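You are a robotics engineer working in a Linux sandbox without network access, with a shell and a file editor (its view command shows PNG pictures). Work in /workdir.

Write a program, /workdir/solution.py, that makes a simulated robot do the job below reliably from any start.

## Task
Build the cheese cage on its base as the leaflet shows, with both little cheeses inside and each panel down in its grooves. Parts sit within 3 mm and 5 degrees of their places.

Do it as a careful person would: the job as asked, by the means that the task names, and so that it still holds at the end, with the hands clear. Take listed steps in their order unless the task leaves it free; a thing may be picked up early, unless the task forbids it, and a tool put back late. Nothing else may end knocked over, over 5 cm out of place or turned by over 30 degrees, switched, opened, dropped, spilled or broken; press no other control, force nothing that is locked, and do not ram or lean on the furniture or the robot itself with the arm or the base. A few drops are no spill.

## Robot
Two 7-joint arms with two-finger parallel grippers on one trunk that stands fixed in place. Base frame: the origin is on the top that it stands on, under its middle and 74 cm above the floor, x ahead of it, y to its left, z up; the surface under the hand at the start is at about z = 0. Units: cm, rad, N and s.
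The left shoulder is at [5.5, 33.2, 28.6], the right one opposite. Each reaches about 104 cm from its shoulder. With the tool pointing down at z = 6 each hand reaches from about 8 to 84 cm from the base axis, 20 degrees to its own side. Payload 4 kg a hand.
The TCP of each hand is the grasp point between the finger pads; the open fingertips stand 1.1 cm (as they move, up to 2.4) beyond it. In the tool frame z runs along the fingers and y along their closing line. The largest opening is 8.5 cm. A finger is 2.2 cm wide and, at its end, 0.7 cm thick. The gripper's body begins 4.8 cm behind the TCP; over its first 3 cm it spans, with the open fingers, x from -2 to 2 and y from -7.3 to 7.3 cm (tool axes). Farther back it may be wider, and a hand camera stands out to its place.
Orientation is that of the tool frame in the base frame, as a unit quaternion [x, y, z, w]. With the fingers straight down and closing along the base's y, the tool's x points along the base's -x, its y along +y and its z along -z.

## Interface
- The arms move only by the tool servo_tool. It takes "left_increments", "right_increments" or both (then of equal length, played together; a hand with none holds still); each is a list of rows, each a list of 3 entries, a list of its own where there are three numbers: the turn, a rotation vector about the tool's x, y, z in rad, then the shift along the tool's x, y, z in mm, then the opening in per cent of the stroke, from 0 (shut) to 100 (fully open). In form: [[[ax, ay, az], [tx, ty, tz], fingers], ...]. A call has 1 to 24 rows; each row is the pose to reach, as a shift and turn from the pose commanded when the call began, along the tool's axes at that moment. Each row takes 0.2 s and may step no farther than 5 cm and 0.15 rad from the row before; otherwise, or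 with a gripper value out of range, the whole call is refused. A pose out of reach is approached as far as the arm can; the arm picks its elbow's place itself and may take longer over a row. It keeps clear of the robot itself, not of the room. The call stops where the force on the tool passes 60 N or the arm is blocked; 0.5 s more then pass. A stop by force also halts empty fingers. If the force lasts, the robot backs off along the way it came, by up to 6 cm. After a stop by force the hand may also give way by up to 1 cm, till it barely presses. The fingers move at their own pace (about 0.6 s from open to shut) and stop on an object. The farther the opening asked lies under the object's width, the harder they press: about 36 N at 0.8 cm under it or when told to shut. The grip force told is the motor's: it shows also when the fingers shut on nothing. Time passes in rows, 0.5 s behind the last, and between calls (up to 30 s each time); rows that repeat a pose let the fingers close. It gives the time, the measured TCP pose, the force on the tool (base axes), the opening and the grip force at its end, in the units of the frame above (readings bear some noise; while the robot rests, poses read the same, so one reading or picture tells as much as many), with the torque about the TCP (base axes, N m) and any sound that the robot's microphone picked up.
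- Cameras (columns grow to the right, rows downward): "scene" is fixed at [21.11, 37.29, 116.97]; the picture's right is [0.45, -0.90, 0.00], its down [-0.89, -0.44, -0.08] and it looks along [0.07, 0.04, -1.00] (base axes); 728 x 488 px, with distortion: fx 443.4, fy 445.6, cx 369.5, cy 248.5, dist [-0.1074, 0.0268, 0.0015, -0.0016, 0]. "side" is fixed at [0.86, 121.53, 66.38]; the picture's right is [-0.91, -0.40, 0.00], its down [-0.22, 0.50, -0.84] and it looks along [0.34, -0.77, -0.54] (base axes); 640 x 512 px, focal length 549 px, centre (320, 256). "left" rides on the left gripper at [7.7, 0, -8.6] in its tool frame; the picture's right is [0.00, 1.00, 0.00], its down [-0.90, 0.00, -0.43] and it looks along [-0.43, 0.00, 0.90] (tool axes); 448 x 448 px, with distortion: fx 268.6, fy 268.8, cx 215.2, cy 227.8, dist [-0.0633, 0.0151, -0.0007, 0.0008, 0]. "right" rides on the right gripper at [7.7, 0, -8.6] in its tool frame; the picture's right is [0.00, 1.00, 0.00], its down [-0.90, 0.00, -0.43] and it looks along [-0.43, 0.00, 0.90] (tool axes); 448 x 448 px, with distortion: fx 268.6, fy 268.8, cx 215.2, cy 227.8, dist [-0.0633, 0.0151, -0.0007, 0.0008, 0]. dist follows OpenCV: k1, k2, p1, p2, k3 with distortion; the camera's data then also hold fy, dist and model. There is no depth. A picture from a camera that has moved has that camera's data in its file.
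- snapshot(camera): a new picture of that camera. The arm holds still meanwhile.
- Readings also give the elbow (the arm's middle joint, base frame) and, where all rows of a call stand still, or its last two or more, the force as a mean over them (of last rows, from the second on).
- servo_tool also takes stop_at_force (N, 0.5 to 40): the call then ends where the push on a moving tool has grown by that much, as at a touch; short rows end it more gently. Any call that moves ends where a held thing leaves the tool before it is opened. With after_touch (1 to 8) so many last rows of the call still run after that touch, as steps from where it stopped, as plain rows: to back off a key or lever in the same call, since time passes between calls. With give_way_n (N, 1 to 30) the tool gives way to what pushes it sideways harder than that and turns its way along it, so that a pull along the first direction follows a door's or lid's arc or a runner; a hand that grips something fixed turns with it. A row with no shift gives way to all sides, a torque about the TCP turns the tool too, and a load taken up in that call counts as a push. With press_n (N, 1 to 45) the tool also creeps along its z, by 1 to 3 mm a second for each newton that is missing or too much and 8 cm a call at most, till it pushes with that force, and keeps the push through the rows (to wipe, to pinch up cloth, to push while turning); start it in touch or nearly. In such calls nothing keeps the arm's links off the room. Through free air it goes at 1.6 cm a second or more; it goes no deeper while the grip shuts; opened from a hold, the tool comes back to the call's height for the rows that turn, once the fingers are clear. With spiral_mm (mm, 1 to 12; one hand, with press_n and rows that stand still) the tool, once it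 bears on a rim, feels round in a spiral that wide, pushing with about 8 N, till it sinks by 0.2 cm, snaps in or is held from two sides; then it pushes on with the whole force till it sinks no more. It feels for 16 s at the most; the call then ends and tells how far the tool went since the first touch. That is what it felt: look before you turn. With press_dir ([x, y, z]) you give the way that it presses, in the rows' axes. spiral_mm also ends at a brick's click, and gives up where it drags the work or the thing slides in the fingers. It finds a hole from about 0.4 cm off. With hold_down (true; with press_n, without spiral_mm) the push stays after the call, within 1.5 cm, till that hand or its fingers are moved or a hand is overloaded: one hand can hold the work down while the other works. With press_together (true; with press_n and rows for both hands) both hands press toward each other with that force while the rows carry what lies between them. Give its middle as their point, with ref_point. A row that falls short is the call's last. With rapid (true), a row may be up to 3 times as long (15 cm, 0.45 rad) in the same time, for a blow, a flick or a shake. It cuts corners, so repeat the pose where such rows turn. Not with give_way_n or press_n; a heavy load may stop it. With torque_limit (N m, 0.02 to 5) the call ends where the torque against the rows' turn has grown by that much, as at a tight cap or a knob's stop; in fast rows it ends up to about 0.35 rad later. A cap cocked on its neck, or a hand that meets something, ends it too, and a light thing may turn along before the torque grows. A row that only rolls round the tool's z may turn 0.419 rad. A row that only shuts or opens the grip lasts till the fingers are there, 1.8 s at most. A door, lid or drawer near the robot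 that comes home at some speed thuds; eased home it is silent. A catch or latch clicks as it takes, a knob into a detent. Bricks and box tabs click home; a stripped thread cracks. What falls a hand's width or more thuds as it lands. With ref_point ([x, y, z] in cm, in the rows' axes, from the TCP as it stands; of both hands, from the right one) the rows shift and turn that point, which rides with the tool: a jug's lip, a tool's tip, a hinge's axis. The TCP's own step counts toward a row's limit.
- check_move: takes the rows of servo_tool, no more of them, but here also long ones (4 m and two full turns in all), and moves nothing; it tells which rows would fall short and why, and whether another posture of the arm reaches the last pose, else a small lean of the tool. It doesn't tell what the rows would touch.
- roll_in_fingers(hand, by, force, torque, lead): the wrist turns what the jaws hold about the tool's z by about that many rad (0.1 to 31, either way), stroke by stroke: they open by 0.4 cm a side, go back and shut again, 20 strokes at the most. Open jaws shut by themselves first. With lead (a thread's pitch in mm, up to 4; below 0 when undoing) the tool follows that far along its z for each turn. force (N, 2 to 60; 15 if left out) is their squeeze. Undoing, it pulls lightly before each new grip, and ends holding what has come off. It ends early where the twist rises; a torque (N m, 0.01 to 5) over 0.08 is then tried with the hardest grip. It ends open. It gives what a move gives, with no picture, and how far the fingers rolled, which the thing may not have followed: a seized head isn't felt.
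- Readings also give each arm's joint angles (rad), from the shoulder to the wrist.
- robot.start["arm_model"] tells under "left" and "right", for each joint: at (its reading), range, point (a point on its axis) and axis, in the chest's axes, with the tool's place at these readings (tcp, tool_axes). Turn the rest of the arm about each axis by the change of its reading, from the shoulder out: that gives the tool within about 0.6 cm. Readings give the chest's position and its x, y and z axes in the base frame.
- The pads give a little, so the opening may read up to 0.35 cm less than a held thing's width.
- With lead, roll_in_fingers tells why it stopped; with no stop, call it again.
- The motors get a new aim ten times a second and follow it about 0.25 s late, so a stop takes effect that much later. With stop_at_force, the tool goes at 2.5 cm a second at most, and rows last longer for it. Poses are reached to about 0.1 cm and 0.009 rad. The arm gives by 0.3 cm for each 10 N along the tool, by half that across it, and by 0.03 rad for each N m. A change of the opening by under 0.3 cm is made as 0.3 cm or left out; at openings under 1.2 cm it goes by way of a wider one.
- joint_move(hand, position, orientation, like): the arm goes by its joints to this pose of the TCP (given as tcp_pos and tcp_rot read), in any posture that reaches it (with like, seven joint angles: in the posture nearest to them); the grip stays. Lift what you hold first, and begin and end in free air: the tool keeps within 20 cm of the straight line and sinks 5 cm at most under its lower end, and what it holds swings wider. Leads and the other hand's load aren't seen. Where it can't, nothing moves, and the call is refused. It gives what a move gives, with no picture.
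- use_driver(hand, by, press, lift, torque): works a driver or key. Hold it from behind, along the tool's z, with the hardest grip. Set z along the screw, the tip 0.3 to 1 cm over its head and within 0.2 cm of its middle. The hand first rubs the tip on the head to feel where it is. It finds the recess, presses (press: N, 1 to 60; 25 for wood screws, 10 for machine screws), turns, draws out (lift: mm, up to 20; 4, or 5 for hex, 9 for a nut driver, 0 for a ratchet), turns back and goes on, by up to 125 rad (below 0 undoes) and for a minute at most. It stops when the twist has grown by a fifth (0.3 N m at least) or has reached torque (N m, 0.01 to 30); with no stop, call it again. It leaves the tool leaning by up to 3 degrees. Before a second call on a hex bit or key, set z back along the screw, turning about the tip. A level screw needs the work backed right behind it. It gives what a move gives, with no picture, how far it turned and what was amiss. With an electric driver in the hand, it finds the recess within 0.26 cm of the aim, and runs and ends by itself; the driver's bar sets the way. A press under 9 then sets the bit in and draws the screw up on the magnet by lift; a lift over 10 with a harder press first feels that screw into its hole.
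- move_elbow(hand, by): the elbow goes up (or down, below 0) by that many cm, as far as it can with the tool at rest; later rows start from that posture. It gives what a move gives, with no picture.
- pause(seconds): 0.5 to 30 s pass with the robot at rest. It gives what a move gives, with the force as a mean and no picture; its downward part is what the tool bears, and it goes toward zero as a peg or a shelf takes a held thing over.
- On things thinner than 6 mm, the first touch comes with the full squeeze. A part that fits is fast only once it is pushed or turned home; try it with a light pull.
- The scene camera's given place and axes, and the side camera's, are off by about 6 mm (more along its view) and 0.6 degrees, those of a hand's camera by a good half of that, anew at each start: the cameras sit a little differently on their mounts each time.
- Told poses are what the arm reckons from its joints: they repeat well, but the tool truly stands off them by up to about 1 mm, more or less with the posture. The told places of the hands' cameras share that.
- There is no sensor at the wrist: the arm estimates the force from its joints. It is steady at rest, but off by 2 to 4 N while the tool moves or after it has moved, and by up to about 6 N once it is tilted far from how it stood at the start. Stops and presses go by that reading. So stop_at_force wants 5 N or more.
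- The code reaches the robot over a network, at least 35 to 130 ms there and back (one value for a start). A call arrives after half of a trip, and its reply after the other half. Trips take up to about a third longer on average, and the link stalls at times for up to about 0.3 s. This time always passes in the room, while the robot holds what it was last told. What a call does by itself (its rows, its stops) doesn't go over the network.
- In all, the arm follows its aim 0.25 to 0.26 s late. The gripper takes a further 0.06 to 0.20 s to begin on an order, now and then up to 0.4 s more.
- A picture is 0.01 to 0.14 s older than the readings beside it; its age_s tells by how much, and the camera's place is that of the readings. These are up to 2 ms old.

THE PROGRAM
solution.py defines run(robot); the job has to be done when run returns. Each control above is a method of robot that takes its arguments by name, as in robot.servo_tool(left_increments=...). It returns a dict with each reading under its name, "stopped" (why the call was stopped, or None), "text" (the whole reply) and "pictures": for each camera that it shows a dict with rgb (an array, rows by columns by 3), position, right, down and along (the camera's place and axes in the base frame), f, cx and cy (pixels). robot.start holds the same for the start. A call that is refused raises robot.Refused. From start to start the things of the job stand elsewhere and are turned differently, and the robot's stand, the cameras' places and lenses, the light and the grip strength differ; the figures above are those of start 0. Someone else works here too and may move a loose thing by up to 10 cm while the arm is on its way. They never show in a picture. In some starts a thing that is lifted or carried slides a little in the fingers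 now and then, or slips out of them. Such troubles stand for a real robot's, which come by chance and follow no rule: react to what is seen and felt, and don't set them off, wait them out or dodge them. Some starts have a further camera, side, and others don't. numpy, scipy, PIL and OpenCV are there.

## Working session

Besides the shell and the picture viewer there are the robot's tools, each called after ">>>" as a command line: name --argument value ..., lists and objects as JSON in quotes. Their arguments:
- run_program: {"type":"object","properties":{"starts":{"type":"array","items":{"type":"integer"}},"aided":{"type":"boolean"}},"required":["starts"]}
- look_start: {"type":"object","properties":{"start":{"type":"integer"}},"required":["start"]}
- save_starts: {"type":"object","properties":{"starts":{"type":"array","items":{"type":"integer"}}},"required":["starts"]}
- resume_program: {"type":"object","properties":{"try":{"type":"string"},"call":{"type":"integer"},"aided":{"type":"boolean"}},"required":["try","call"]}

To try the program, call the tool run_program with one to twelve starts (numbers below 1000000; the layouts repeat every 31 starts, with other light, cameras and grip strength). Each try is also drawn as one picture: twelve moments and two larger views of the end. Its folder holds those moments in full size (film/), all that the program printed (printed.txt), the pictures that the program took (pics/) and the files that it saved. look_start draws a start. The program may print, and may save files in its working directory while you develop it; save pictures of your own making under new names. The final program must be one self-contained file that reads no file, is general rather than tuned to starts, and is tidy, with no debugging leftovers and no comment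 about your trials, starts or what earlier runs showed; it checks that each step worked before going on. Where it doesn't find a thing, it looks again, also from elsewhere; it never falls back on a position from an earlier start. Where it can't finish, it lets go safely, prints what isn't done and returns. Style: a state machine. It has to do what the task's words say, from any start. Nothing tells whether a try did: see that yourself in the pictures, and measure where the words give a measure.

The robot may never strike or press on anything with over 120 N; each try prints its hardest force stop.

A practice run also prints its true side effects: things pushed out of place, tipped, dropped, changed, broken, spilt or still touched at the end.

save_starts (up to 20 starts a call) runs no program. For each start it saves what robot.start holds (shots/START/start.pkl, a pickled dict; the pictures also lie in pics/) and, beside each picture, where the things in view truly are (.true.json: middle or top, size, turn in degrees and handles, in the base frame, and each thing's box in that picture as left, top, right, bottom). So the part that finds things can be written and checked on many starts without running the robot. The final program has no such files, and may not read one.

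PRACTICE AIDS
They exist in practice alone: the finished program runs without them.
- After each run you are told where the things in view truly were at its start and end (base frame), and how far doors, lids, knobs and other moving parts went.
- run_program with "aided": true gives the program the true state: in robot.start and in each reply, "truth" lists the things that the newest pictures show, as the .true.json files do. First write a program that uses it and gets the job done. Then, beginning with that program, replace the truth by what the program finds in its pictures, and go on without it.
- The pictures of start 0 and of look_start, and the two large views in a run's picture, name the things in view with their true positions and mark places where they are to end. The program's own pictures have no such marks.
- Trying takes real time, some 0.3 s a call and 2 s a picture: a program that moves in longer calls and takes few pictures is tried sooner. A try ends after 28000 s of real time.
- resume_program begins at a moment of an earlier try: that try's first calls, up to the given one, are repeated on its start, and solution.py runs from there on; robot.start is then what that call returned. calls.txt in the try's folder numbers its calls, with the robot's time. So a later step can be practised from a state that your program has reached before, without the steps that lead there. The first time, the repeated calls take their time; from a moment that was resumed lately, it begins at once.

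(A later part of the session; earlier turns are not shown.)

>>> run_program --starts '[229,230,231,232,233,234,235,236,237,238]'

```text
start 229: the program ran to its end; ended at 735 s after 438 calls; force stops 0; side effects: none; picture: runs/038_start229/film.png
truly, at the start (base frame, cm): cheese cage base middle [29.0, 55.0, 1.6], turned 5.0 degrees; grooved post middle [0.5, 71.5, 6.6], turned -73.0 degrees; grooved post middle [2.3, 65.8, 6.6], turned -73.0 degrees; grooved post middle [4.1, 60.0, 6.6], turned -73.0 degrees; grooved post middle [5.8, 54.3, 6.6], turned -73.0 degrees; draining block middle [25.7, 84.5, 0.9], turned 164.0 degrees; little cheese middle [15.1, 4.9, 1.1], turned 101.0 degrees; little cheese middle [28.4, 9.3, 1.9], turned 95.0 degrees; long gauze panel middle [21.8, 26.2, 5.6], turned -24.0 degrees; long gauze panel middle [23.6, 30.2, 5.6], turned -24.0 degrees; short gauze panel middle [25.4, 34.2, 5.6], turned -24.0 degrees; short gauze panel middle [27.1, 38.2, 5.6], turned -24.0 degrees; cage roof middle [45.9, 78.6, 2.7], turned -9.0 degrees; leaflet middle [56.1, 44.1, 13.3], turned -87.0 degrees; leaflet middle [54.9, -14.0, 13.3], turned -90.0 degrees; small beech board middle [25.0, 10.4, 0.4], turned -91.0 degrees
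truly, at the end (base frame, cm): cheese cage base middle [29.0, 55.0, 1.6], turned 5.0 degrees; grooved post middle [36.0, 61.1, 6.8], turned -175.0 degrees; grooved post middle [22.1, 49.0, 6.8], turned 5.0 degrees; grooved post middle [21.2, 59.9, 6.8], turned -86.0 degrees; grooved post middle [36.9, 50.2, 6.8], turned 95.0 degrees; draining block middle [29.1, 54.9, 3.5], turned -175.0 degrees; little cheese middle [26.2, 54.8, 4.9], turned -150.0 degrees; little cheese middle [32.0, 55.3, 4.9], turned -95.0 degrees; long gauze panel middle [28.6, 60.4, 7.6], turned 5.0 degrees; long gauze panel middle [29.5, 49.6, 7.6], turned 5.0 degrees; short gauze panel middle [36.5, 55.6, 7.6], turned 95.0 degrees; short gauze panel middle [21.6, 54.4, 7.6], turned 95.0 degrees; cage roof middle [29.2, 55.0, 14.2], turned 5.0 degrees; post holder middle [3.2, 62.9, 1.2], turned -73.0 degrees
The cheese cage is built.

start 230: the program ran to its end; ended at 843 s after 498 calls; force stops 0; side effects: none; picture: runs/038_start230/film.png
truly, at the start (base frame, cm): cheese cage base middle [36.2, 41.3, 1.6], turned -97.0 degrees; grooved post middle [14.6, 75.9, 6.6], turned -71.0 degrees; grooved post middle [16.5, 70.2, 6.6], turned -71.0 degrees; grooved post middle [18.5, 64.5, 6.6], turned -71.0 degrees; grooved post middle [20.5, 58.8, 6.6], turned -71.0 degrees; draining block middle [17.2, 42.7, 0.9], turned -47.0 degrees; little cheese middle [39.8, 3.6, 1.1], turned -76.0 degrees; little cheese middle [39.9, 21.3, 1.1], turned 21.0 degrees; long gauze panel middle [25.1, 12.5, 5.6], turned 5.0 degrees; long gauze panel middle [24.7, 16.9, 5.6], turned 5.0 degrees; short gauze panel middle [24.3, 21.3, 5.6], turned 5.0 degrees; short gauze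 panel middle [23.9, 25.7, 5.6], turned 5.0 degrees; cage roof middle [48.4, 72.4, 2.7], turned -35.0 degrees; leaflet middle [60.9, 30.6, 13.3], turned -103.0 degrees; panel holder middle [24.5, 19.1, 1.1], turned 5.0 degrees; small beech board middle [24.0, 1.0, 0.4], turned -90.0 degrees
truly, at the end (base frame, cm): cheese cage base middle [36.2, 41.3, 1.6], turned -97.0 degrees; grooved post middle [42.6, 47.9, 6.8], turned 173.0 degrees; grooved post middle [29.8, 34.5, 6.8], turned -7.0 degrees; grooved post middle [31.7, 49.3, 6.8], turned -97.0 degrees; grooved post middle [40.6, 33.1, 6.8], turned 83.0 degrees; draining block middle [36.2, 41.2, 3.5], turned -97.0 degrees; little cheese middle [36.5, 44.1, 4.9], turned -84.0 degrees; little cheese middle [35.8, 38.4, 4.9], turned 14.0 degrees; long gauze panel middle [41.5, 40.5, 7.6], turned 83.0 degrees; long gauze panel middle [30.8, 41.9, 7.6], turned 83.0 degrees; short gauze panel middle [35.2, 33.8, 7.6], turned -8.0 degrees; short gauze panel middle [37.2, 48.6, 7.6], turned -7.0 degrees; cage roof middle [36.2, 41.2, 14.2], turned -97.0 degrees
lift: the roof has left the fingers
The cheese cage is built.

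start 231: the program ran to its end; ended at 733 s after 412 calls; force stops 0; side effects: none; picture: runs/038_start231/film.png
truly, at the start (base frame, cm): cheese cage base middle [45.3, 2.0, 1.6], turned -100.0 degrees; grooved post middle [9.0, -16.8, 6.6], turned 1.0 degrees; grooved post middle [15.0, -16.7, 6.6], turned 1.0 degrees; grooved post middle [21.0, -16.7, 6.6], turned 1.0 degrees; grooved post middle [27.0, -16.6, 6.6], turned 1.0 degrees; draining block middle [21.0, -5.3, 0.9], turned -20.0 degrees; little cheese middle [82.4, -23.9, 1.1], turned -97.0 degrees; little cheese middle [66.0, 10.6, 1.1], turned 95.0 degrees; long gauze panel middle [71.8, -5.7, 5.6], turned 89.0 degrees; long gauze panel middle [67.4, -5.6, 5.6], turned 89.0 degrees; short gauze panel middle [63.0, -5.5, 5.6], turned 89.0 degrees; short gauze panel middle [58.6, -5.4, 5.6], turned 89.0 degrees; cage roof middle [19.3, 13.2, 2.7], turned 20.0 degrees; leaflet middle [53.9, 27.0, 13.3], turned 0.0 degrees; panel holder middle [65.2, -5.5, 1.1], turned 89.0 degrees; post holder middle [18.0, -16.7, 1.2], turned 1.0 degrees
truly, at the end (base frame, cm): cheese cage base middle [45.3, 2.0, 1.6], turned -100.0 degrees; grooved post middle [51.9, 8.4, 6.8], turned 170.0 degrees; grooved post middle [49.4, -6.3, 6.8], turned 80.0 degrees; grooved post middle [41.2, 10.3, 6.8], turned -100.0 degrees; grooved post middle [38.6, -4.4, 6.8], turned -10.0 degrees; draining block middle [45.3, 2.0, 3.5], turned 80.0 degrees; little cheese middle [45.8, 4.6, 4.9], turned -32.0 degrees; little cheese middle [44.9, -0.8, 4.9], turned 85.0 degrees; long gauze panel middle [39.9, 2.9, 7.6], turned 80.0 degrees; long gauze panel middle [50.7, 1.0, 7.6], turned 80.0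 degrees; short gauze panel middle [44.0, -5.3, 7.6], turned 170.0 degrees; short gauze panel middle [46.6, 9.3, 7.6], turned 170.0 degrees; cage roof middle [45.3, 2.0, 14.2], turned -100.0 degrees; leaflet middle [15.0, 58.1, 13.3], turned 180.0 degrees
The cheese cage is built.

start 232: the program ran to its end; ended at 747 s after 406 calls; force stops 0; side effects: none; picture: runs/038_start232/film.png
truly, at the start (base frame, cm): cheese cage base middle [37.8, 32.2, 1.6], turned -12.0 degrees; grooved post middle [22.4, 67.3, 6.6], turned -97.0 degrees; grooved post middle [21.7, 61.3, 6.6], turned -97.0 degrees; grooved post middle [21.0, 55.3, 6.6], turned -97.0 degrees; grooved post middle [20.3, 49.4, 6.6], turned -97.0 degrees; draining block middle [32.3, 64.7, 0.9], turned -74.0 degrees; little cheese middle [12.1, 8.8, 1.1], turned 86.0 degrees; little cheese middle [41.5, -21.2, 1.1], turned 25.0 degrees; long gauze panel middle [29.3, 3.1, 5.6], turned -12.0 degrees; long gauze panel middle [30.2, 7.4, 5.6], turned -12.0 degrees; short gauze panel middle [31.1, 11.7, 5.6], turned -12.0 degrees; short gauze panel middle [32.0, 16.0, 5.6], turned -12.0 degrees; cage roof middle [55.5, 57.2, 2.7], turned 158.0 degrees; panel holder middle [30.7, 9.6, 1.1], turned -12.0 degrees; small beech board middle [24.0, -9.0, 0.4], turned -90.0 degrees; leaflet middle [64.0, 20.4, 13.3], turned -84.0 degrees
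truly, at the end (base frame, cm): cheese cage base middle [37.8, 32.2, 1.6], turned -12.0 degrees; grooved post middle [29.3, 28.4, 6.8], turned -12.0 degrees; grooved post middle [46.2, 36.0, 6.8], turned 168.0 degrees; grooved post middle [44.0, 25.3, 6.8], turned 78.0 degrees; grooved post middle [31.6, 39.2, 6.8], turned -102.0 degrees; draining block middle [37.7, 32.2, 3.5], turned -12.0 degrees; little cheese middle [40.5, 31.6, 4.9], turned 29.0 degrees; long gauze panel middle [36.7, 26.9, 7.6], turned -12.0 degrees; long gauze panel middle [38.9, 37.6, 7.6], turned -13.0 degrees; short gauze panel middle [45.1, 30.6, 7.6], turned -102.0 degrees; short gauze panel middle [30.5, 33.9, 7.6], turned 78.0 degrees; cage roof middle [37.8, 32.2, 14.2], turned 168.0 degrees
The cheese cage is built.

start 233: the program ran to its end; ended at 782 s after 445 calls; force stops 0; side effects: none; picture: runs/038_start233/film.png
truly, at the start (base frame, cm): cheese cage base middle [41.6, 46.2, 1.6], turned 94.0 degrees; grooved post middle [15.1, 70.6, 6.6], turned -78.0 degrees; grooved post middle [16.4, 64.7, 6.6], turned -78.0 degrees; grooved post middle [17.6, 58.8, 6.6], turned -78.0 degrees; grooved post middle [18.8, 53.0, 6.6], turned -78.0 degrees; draining block middle [31.0, 76.3, 0.9], turned 135.0 degrees; little cheese middle [17.8, 35.4, 1.1], turned 107.0 degrees; little cheese middle [16.6, 17.5, 1.1], turned -130.0 degrees; long gauze panel middle [38.2, 14.4, 5.6], turned 8.0 degrees; long gauze panel middle [37.5, 18.7, 5.6], turned 8.0 degrees; short gauze panel middle [36.9, 23.1, 5.6], turned 8.0 degrees; short gauze panel middle [36.3, 27.4, 5.6], turned 8.0 degrees; cage roof middle [51.6, 75.9, 2.7], turned 97.0 degrees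; small beech board middle [24.0, 1.0, 0.4], turned -90.0 degrees; oak stave middle [31.3, -19.3, 5.2], turned -90.0 degrees; oak stave middle [26.5, -19.3, 5.2], turned -90.0 degrees
truly, at the end (base frame, cm): cheese cage base middle [41.6, 46.2, 1.6], turned 94.0 degrees; grooved post middle [46.6, 54.1, 6.8], turned -176.0 degrees; grooved post middle [36.7, 38.3, 6.8], turned 5.0 degrees; grooved post middle [35.6, 53.2, 6.8], turned -85.0 degrees; draining block middle [41.7, 46.2, 3.5], turned 94.0 degrees; little cheese middle [41.4, 49.3, 4.9], turned -173.0 degrees; little cheese middle [41.9, 43.1, 4.9], turned -137.0 degrees; long gauze panel middle [36.2, 45.8, 7.6], turned 94.0 degrees; long gauze panel middle [47.1, 46.6, 7.6], turned 94.0 degrees; cage roof middle [41.7, 46.2, 14.2], turned 94.0 degrees
The cheese cage is built.

start 234: the program ran to its end; ended at 738 s after 406 calls; force stops 0; side effects: none; picture: runs/038_start234/film.png
truly, at the start (base frame, cm): cheese cage base middle [45.1, 1.0, 1.6], turned 4.0 degrees; grooved post middle [17.3, -23.0, 6.6], turned -8.0 degrees; grooved post middle [23.2, -23.8, 6.6], turned -8.0 degrees; grooved post middle [29.2, -24.7, 6.6], turned -8.0 degrees; grooved post middle [35.1, -25.6, 6.6], turned -8.0 degrees; draining block middle [18.8, -5.8, 0.9], turned 22.0 degrees; little cheese middle [82.1, 2.3, 1.1], turned 22.0 degrees; little cheese middle [96.3, -3.5, 1.1], turned -109.0 degrees; long gauze panel middle [73.2, -6.0, 5.6], turned 88.0 degrees; long gauze panel middle [68.8, -5.9, 5.6], turned 88.0 degrees; short gauze panel middle [64.4, -5.7, 5.6], turned 88.0 degrees; short gauze panel middle [60.0, -5.5, 5.6], turned 88.0 degrees; cage roof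 middle [19.7, 14.3, 2.7], turned -20.0 degrees; leaflet middle [58.9, 25.8, 13.3], turned 0.0 degrees; post holder middle [26.2, -24.3, 1.2], turned -8.0 degrees; panel holder middle [66.6, -5.8, 1.1], turned 88.0 degrees
truly, at the end (base frame, cm): cheese cage base middle [45.1, 1.0, 1.6], turned 4.0 degrees; grooved post middle [52.3, 7.0, 6.8], turned -177.0 degrees; grooved post middle [38.1, -5.0, 6.8], turned 4.0 degrees; grooved post middle [53.0, -4.0, 6.8], turned 95.0 degrees; grooved post middle [37.3, 5.9, 6.8], turned -86.0 degrees; draining block middle [45.2, 0.9, 3.5], turned 4.0 degrees; little cheese middle [42.3, 0.8, 4.9], turned -64.0 degrees; little cheese middle [48.2, 0.9, 4.9], turned -1.0 degrees; long gauze panel middle [44.8, 6.4, 7.6], turned 4.0 degrees; long gauze panel middle [45.5, -4.5, 7.6], turned -177.0 degrees; short gauze panel middle [52.6, 1.4, 7.6], turned 94.0 degrees; short gauze panel middle [37.7, 0.4, 7.6], turned 94.0 degrees; cage roof middle [45.1, 1.0, 14.2], turned 4.0 degrees; leaflet middle [15.0, 58.1, 13.3], turned 180.0 degrees
The cheese cage is built.

start 235: the program ran to its end; ended at 763 s after 434 calls; force stops 0; side effects: none; picture: runs/038_start235/film.png
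truly, at the start (base frame, cm): cheese cage base middle [25.7, 32.6, 1.6], turned 168.0 degrees; grooved post middle [19.6, 66.6, 6.6], turned -104.0 degrees; grooved post middle [18.1, 60.8, 6.6], turned -104.0 degrees; grooved post middle [16.6, 55.0, 6.6], turned -104.0 degrees; grooved post middle [15.1, 49.2, 6.6], turned -104.0 degrees; draining block middle [34.2, 54.3, 0.9], turned 85.0 degrees; little cheese middle [37.3, 7.7, 1.1], turned -72.0 degrees; little cheese middle [37.4, -15.7, 1.1], turned 156.0 degrees; long gauze panel middle [22.3, 2.3, 5.6], turned 0.0 degrees; long gauze panel middle [22.3, 6.7, 5.6], turned 0.0 degrees; short gauze panel middle [22.4, 11.1, 5.6], turned 0.0 degrees; short gauze panel middle [22.4, 15.5, 5.6], turned 0.0 degrees; cage roof middle [55.2, 62.0, 2.7], turned -18.0 degrees; post holder middle [17.3, 57.9, 1.2], turned -104.0 degrees; leaflet middle [59.6, 17.2, 13.3], turned -93.0 degrees; panel holder middle [22.3, 8.9, 1.1], turned 0.0 degrees
truly, at the end (base frame, cm): cheese cage base middle [25.7, 32.6, 1.6], turned 168.0 degrees; grooved post middle [31.9, 25.8, 6.8], turned 78.0 degrees; grooved post middle [34.2, 36.5, 6.8], turned 168.0 degrees; grooved post middle [17.3, 28.8, 6.8], turned -12.0 degrees; grooved post middle [19.5, 39.5, 6.8], turned -101.0 degrees; draining block middle [25.7, 32.7, 3.5], turned -11.0 degrees; little cheese middle [28.5, 32.1, 4.9], turned -129.0 degrees; little cheese middle [22.9, 33.3, 4.9], turned 84.0 degrees; long gauze panel middle [26.8, 38.0, 7.6], turned 169.0 degrees; long gauze panel middle [24.6, 27.3, 7.6], turned -12.0 degrees; short gauze panel middle [33.0, 31.2, 7.6], turned 78.0 degrees; short gauze panel middle [18.4, 34.2, 7.6], turned 78.0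 degrees; cage roof middle [25.8, 32.7, 14.2], turned -12.0 degrees
The cheese cage is built.

start 236: the program ran to its end; ended at 748 s after 415 calls; force stops 0; side effects: none; picture: runs/038_start236/film.png
truly, at the start (base frame, cm): cheese cage base middle [26.5, 29.8, 1.6], turned -14.0 degrees; grooved post middle [22.8, 66.3, 6.6], turned -101.0 degrees; grooved post middle [21.7, 60.4, 6.6], turned -101.0 degrees; grooved post middle [20.6, 54.5, 6.6], turned -101.0 degrees; grooved post middle [19.5, 48.6, 6.6], turned -101.0 degrees; draining block middle [33.9, 63.5, 0.9], turned -99.0 degrees; little cheese middle [13.2, -9.3, 1.5], turned 12.0 degrees; little cheese middle [28.7, -15.1, 1.1], turned 67.0 degrees; long gauze panel middle [27.8, 1.9, 5.6], turned 0.0 degrees; long gauze panel middle [27.8, 6.3, 5.6], turned 0.0 degrees; short gauze panel middle [27.8, 10.7, 5.6], turned 0.0 degrees; short gauze panel middle [27.8, 15.1, 5.6], turned 0.0 degrees; cage roof middle [50.3, 58.5, 2.7], turned -112.0 degrees; panel holder middle [27.8, 8.5, 1.1], turned 0.0 degrees; leaflet middle [59.5, 16.8, 13.3], turned -70.0 degrees; post holder middle [21.1, 57.5, 1.2], turned -101.0 degrees
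truly, at the end (base frame, cm): cheese cage base middle [26.5, 29.8, 1.6], turned -14.0 degrees; grooved post middle [18.0, 26.3, 6.8], turned -14.0 degrees; grooved post middle [35.1, 33.4, 6.8], turned 166.0 degrees; grooved post middle [32.5, 22.8, 6.8], turned 76.0 degrees; grooved post middle [20.6, 37.0, 6.8], turned -104.0 degrees; draining block middle [26.5, 29.9, 3.5], turned 166.0 degrees; little cheese middle [23.8, 30.6, 4.9], turned 62.0 degrees; little cheese middle [29.2, 29.2, 4.9], turned 53.0 degrees; long gauze panel middle [25.3, 24.6, 7.6], turned -14.0 degrees; long gauze panel middle [27.9, 35.1, 7.6], turned -14.0 degrees; short gauze panel middle [19.3, 31.7, 7.6], turned 76.0 degrees; short gauze panel middle [33.8, 28.1, 7.6], turned 76.0 degrees; cage roof middle [26.5, 29.8, 14.2], turned 166.0 degrees
The cheese cage is built.

start 237: the program ran to its end; ended at 728 s after 419 calls; force stops 0; side effects: none; picture: runs/038_start237/film.png
truly, at the start (base frame, cm): cheese cage base middle [44.2, 3.1, 1.6], turned -107.0 degrees; grooved post middle [18.4, -23.5, 6.6], turned 17.0 degrees; grooved post middle [24.1, -21.8, 6.6], turned 17.0 degrees; grooved post middle [29.9, -20.0, 6.6], turned 17.0 degrees; grooved post middle [35.6, -18.3, 6.6], turned 17.0 degrees; draining block middle [14.2, -6.5, 0.9], turned -32.0 degrees; little cheese middle [44.7, -27.2, 1.1], turned 67.0 degrees; little cheese middle [86.1, -1.0, 1.1], turned -136.0 degrees; long gauze panel middle [72.9, -17.0, 5.6], turned 89.0 degrees; long gauze panel middle [68.5, -17.0, 5.6], turned 89.0 degrees; short gauze panel middle [64.1, -16.9, 5.6], turned 89.0 degrees; short gauze panel middle [59.7, -16.9, 5.6], turned 89.0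 degrees; cage roof middle [20.8, 10.4, 2.7], turned -5.0 degrees; leaflet middle [52.0, 31.7, 13.3], turned 1.0 degrees; post holder middle [27.0, -20.9, 1.2], turned 17.0 degrees; panel holder middle [66.3, -17.0, 1.1], turned 89.0 degrees
truly, at the end (base frame, cm): cheese cage base middle [44.2, 3.1, 1.6], turned -107.0 degrees; grooved post middle [41.2, 11.8, 6.8], turned -107.0 degrees; grooved post middle [47.2, -5.7, 6.8], turned 73.0 degrees; grooved post middle [51.6, 8.5, 6.8], turned 163.0 degrees; grooved post middle [36.7, -2.4, 6.8], turned -17.0 degrees; draining block middle [44.2, 3.0, 3.5], turned 72.0 degrees; little cheese middle [45.1, 5.6, 4.9], turned 65.0 degrees; little cheese middle [43.3, 0.3, 4.9], turned 147.0 degrees; long gauze panel middle [39.0, 4.7, 7.6], turned 73.0 degrees; long gauze panel middle [49.4, 1.4, 7.6], turned 73.0 degrees; short gauze panel middle [46.4, 10.2, 7.6], turned 162.0 degrees; short gauze panel middle [41.9, -4.0, 7.6], turned 163.0 degrees; cage roof middle [44.2, 3.1, 14.2], turned -107.0 degrees; leaflet middle [15.0, 58.1, 13.3], turned 180.0 degrees
The cheese cage is built.

start 238: the program ran to its end; ended at 726 s after 413 calls; force stops 0; side effects: none; picture: runs/038_start238/film.png
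truly, at the start (base frame, cm): cheese cage base middle [28.6, 48.2, 1.6], turned -178.0 degrees; grooved post middle [5.6, 74.3, 6.6], turned -90.0 degrees; grooved post middle [5.6, 68.3, 6.6], turned -90.0 degrees; grooved post middle [5.6, 62.3, 6.6], turned -90.0 degrees; grooved post middle [5.7, 56.3, 6.6], turned -90.0 degrees; draining block middle [30.1, 78.2, 0.9], turned -92.0 degrees; little cheese middle [44.7, 40.3, 1.1], turned -132.0 degrees; little cheese middle [40.9, 27.1, 1.1], turned -121.0 degrees; long gauze panel middle [23.0, 20.5, 5.6], turned 2.0 degrees; long gauze panel middle [22.8, 24.9, 5.6], turned 2.0 degrees; short gauze panel middle [22.6, 29.3, 5.6], turned 2.0 degrees; short gauze panel middle [22.5, 33.7, 5.6], turned 2.0 degrees; cage roof middle [50.0, 72.5, 2.7], turned 178.0 degrees; oak stave middle [26.3, -14.3, 5.2], turned -90.0 degrees; oak stave middle [21.5, -14.3, 5.2], turned -90.0 degrees; small beech board middle [19.0, 6.0, 0.4], turned -90.0 degrees
truly, at the end (base frame, cm): cheese cage base middle [28.6, 48.2, 1.6], turned -178.0 degrees; grooved post middle [21.3, 42.4, 6.8], turned 2.0 degrees; grooved post middle [35.8, 54.0, 6.8], turned -178.0 degrees; grooved post middle [36.2, 43.0, 6.8], turned 92.0 degrees; grooved post middle [20.9, 53.4, 6.8], turned -87.0 degrees; draining block middle [28.6, 48.2, 3.5], turned -177.0 degrees; little cheese middle [31.3, 48.3, 4.9], turned 110.0 degrees; little cheese middle [25.8, 48.1, 4.9], turned -134.0 degrees; long gauze panel middle [28.8, 42.8, 7.6], turned 2.0 degrees; long gauze panel middle [28.4, 53.7, 7.6], turned 2.0 degrees; short gauze panel middle [36.0, 48.4, 7.6], turned 92.0 degrees; short gauze panel middle [21.1, 47.8, 7.6], turned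 92.0 degrees; cage roof middle [28.7, 48.2, 14.2], turned -178.0 degrees; post holder middle [5.6, 65.3, 1.2], turned -90.0 degrees
The cheese cage is built.
```

```bash
cd /workdir; ls runs | tail -30; ls runs/038_start233; cmp solution.py w/final_v5.py && echo same
```

```text
034_start211
034_start212
034_start213
034_start214
034_start215
034_start216
034_start217
034_start218
035_start219
035_start220
035_start221
035_start222
035_start223
035_start224
035_start225
035_start226
035_start227
035_start228
036_start220
037_start220
038_start229
038_start230
038_start231
038_start232
038_start233
038_start234
038_start235
038_start236
038_start237
038_start238
calls.txt
film
film.png
pics
printed.txt
solution.py
same
```

View /workdir/runs/038_start233/film.png

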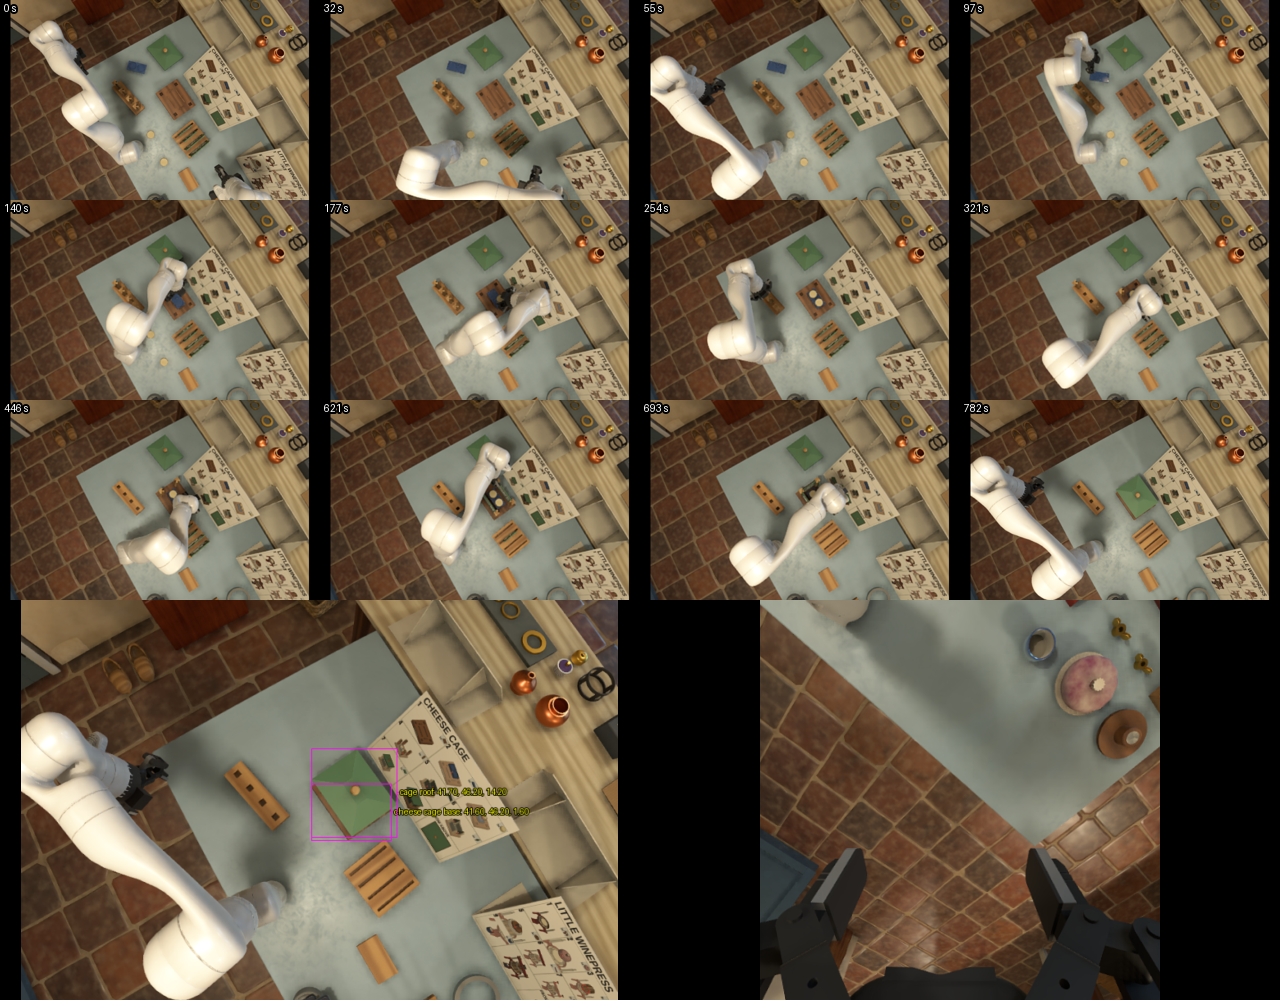

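View /workdir/runs/038_start232/film.png

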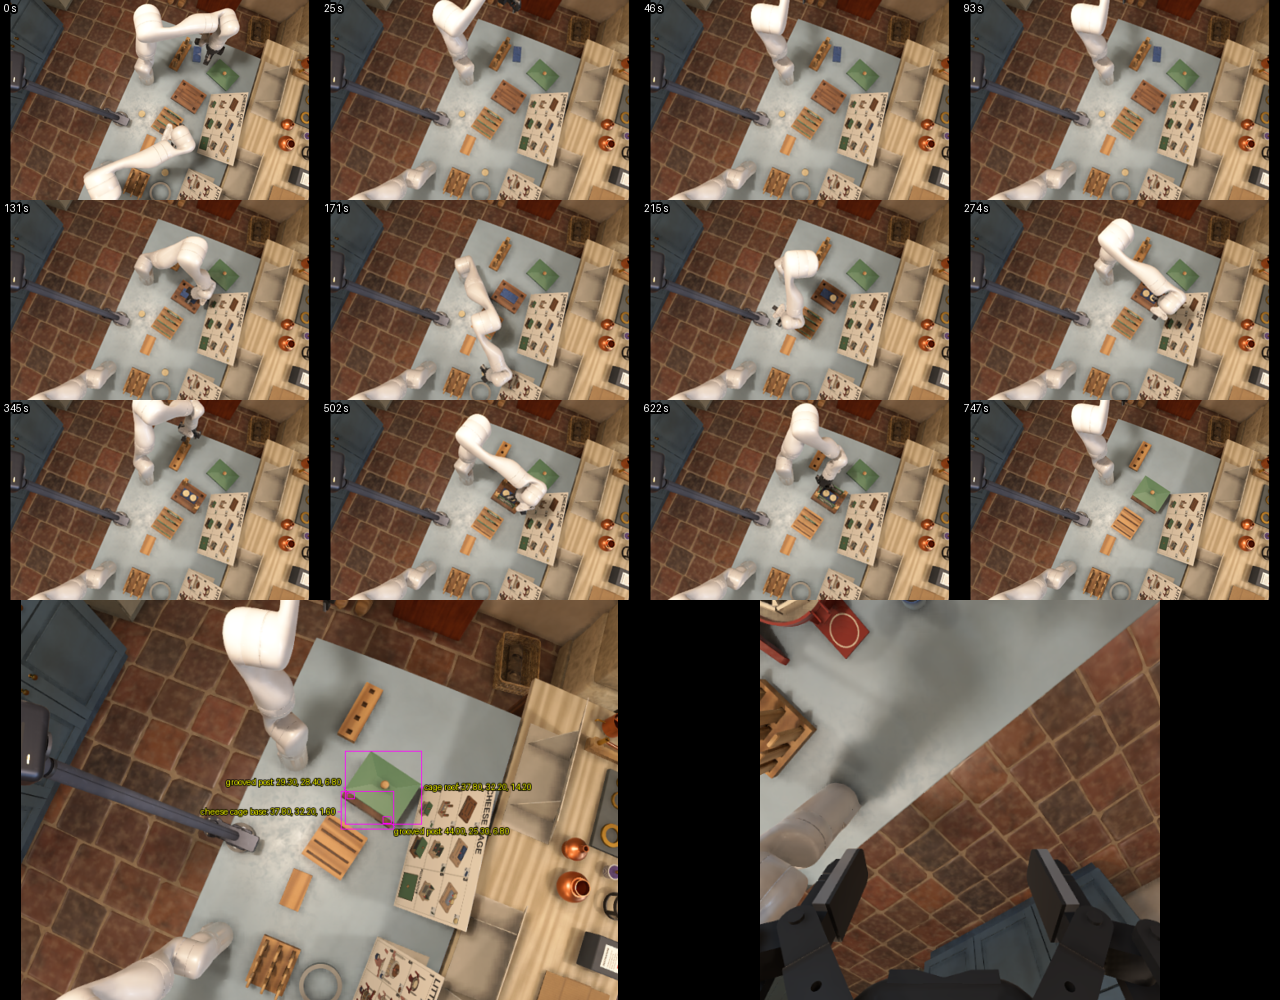

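```bash
cd /workdir; cat runs/038_start233/printed.txt | tail -30; ls runs/038_start233/film; ls runs/038_start233/pics | tail -12; tail -5 runs/038_start233/calls.txt; ls w | head -100
```

```text
The cheese cage is built.
00_0s.png
01_32s.png
02_55s.png
03_97s.png
04_140s.png
05_177s.png
06_254s.png
07_321s.png
08_446s.png
09_621s.png
10_693s.png
11_782s.png
463_left.json
463_left.png
468_left.json
468_left.png
472_left.json
472_left.png
476_left.json
476_left.png
481_left.json
481_left.png
493_left.json
493_left.png
441 775.2 s servo_tool
442 776.3 s servo_tool
443 777.4 s joint_move
444 777.6 s snapshot
445 782.1 s joint_move
__pycache__
a.png
b.png
bake.py
cases.py
cases2.py
cc.py
col.py
dev.py
dims.py
e.py
e1.py
e2.py
e3.py
ed.py
exp1.py
exp2.py
exp3.py
exp4.py
exp5.py
exp6.py
exp_common.py
expc.py
final_v5.py
fing.pkl
fing2.pkl
fing3.pkl
kin.py
lg.sh
lib0.py
lint.py
m0.png
m1.png
m2.png
m3.png
m4.png
mem.txt
mk.py
mkexp.py
mkfinal.py
mkx.py
mont.py
o1.txt
o2.txt
o_new.txt
o_old.txt
rect.py
show.py
src
src_v1
src_v2
src_v3
src_v4
src_v5
t1.py
t10.py
t11.py
t12.py
t13.py
t14.py
t15.py
t16.py
t17.py
t18.py
t19.py
t2.py
t20.py
t21.py
t22.py
t23.py
t24.py
t25.py
t26.py
t27.py
t28.py
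t29.py
t3.py
t30.py
t31.py
t32.py
t33.py
t34.py
t35.py
t36.py
t37.py
t38.py
t39.py
t4.py
t40.py
t41.py
t5.py
t6.py
t7.py
t8.py
t9.py
tr.py
undef.py
vs.py
x1.py
```

```bash
cd /workdir; ls runs/038_start233/pics | grep png | tr '\n' ' '; wc -l w/src/*; cat w/mont.py
```

```text
000_left.png 000_right.png 000_scene.png 000_side.png 008_scene.png 011_left.png 013_left.png 016_left.png 018_left.png 021_left.png 023_left.png 024_scene.png 030_right.png 032_right.png 035_right.png 037_right.png 040_right.png 042_right.png 043_scene.png 050_left.png 055_left.png 062_left.png 068_left.png 077_left.png 081_left.png 086_left.png 095_left.png 103_left.png 105_left.png 110_left.png 119_left.png 123_left.png 128_left.png 141_left.png 146_left.png 150_left.png 156_left.png 160_left.png 165_left.png 169_left.png 177_left.png 181_left.png 187_left.png 191_left.png 196_left.png 208_left.png 213_left.png 217_left.png 221_left.png 226_left.png 238_left.png 242_left.png 247_left.png 251_left.png 256_left.png 264_left.png 269_left.png 274_left.png 279_left.png 284_left.png 292_left.png 296_left.png 305_left.png 309_left.png 313_left.png 315_left.png 320_right.png 323_right.png 325_right.png 337_left.png 340_left.png 347_left.png 351_left.png 355_left.png 361_right.png 367_right.png 369_right.png 381_left.png 384_left.png 392_left.png 396_left.png 401_left.png 406_right.png 412_right.png 414_right.png 426_left.png 429_left.png 433_left.png 437_left.png 442_left.png 447_right.png 449_right.png 451_right.png 463_left.png 468_left.png 472_left.png 476_left.png 481_left.png 493_left.png    212 w/src/10_geometry.py
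    15 w/src/15_log.py
    75 w/src/20_shapes.py
   157 w/src/30_arm.py
   300 w/src/40_vision.py
   399 w/src/50_finding.py
   295 w/src/60_hand.py
   782 w/src/70_job.py
  2235 total
import sys,cv2,numpy as np,pickle
def load(s): return pickle.load(open(f'/workdir/shots/{s}/start.pkl','rb'))
def mont(ims,cols,path):
    h=max(i.shape[0] for i in ims); w=max(i.shape[1] for i in ims)
    rows=(len(ims)+cols-1)//cols
    o=np.zeros((rows*h,cols*w,3),np.uint8)
    for k,i in enumerate(ims):
        o[k//cols*h:k//cols*h+i.shape[0],k%cols*w:k%cols*w+i.shape[1]]=i
    cv2.imwrite(path,o[...,::-1])
if __name__=='__main__':
    for n,rng in enumerate([range(0,6),range(6,12),range(12,18),range(18,24),range(24,30)]):
        ims=[]
        for s in rng:
            im=load(s)['pictures']['scene']['rgb'].copy()
            cv2.putText(im,str(s),(5,25),0,0.9,(255,255,0),2)
            ims.append(im)
        mont(ims,2,f'/workdir/w/m{n}.png')
```

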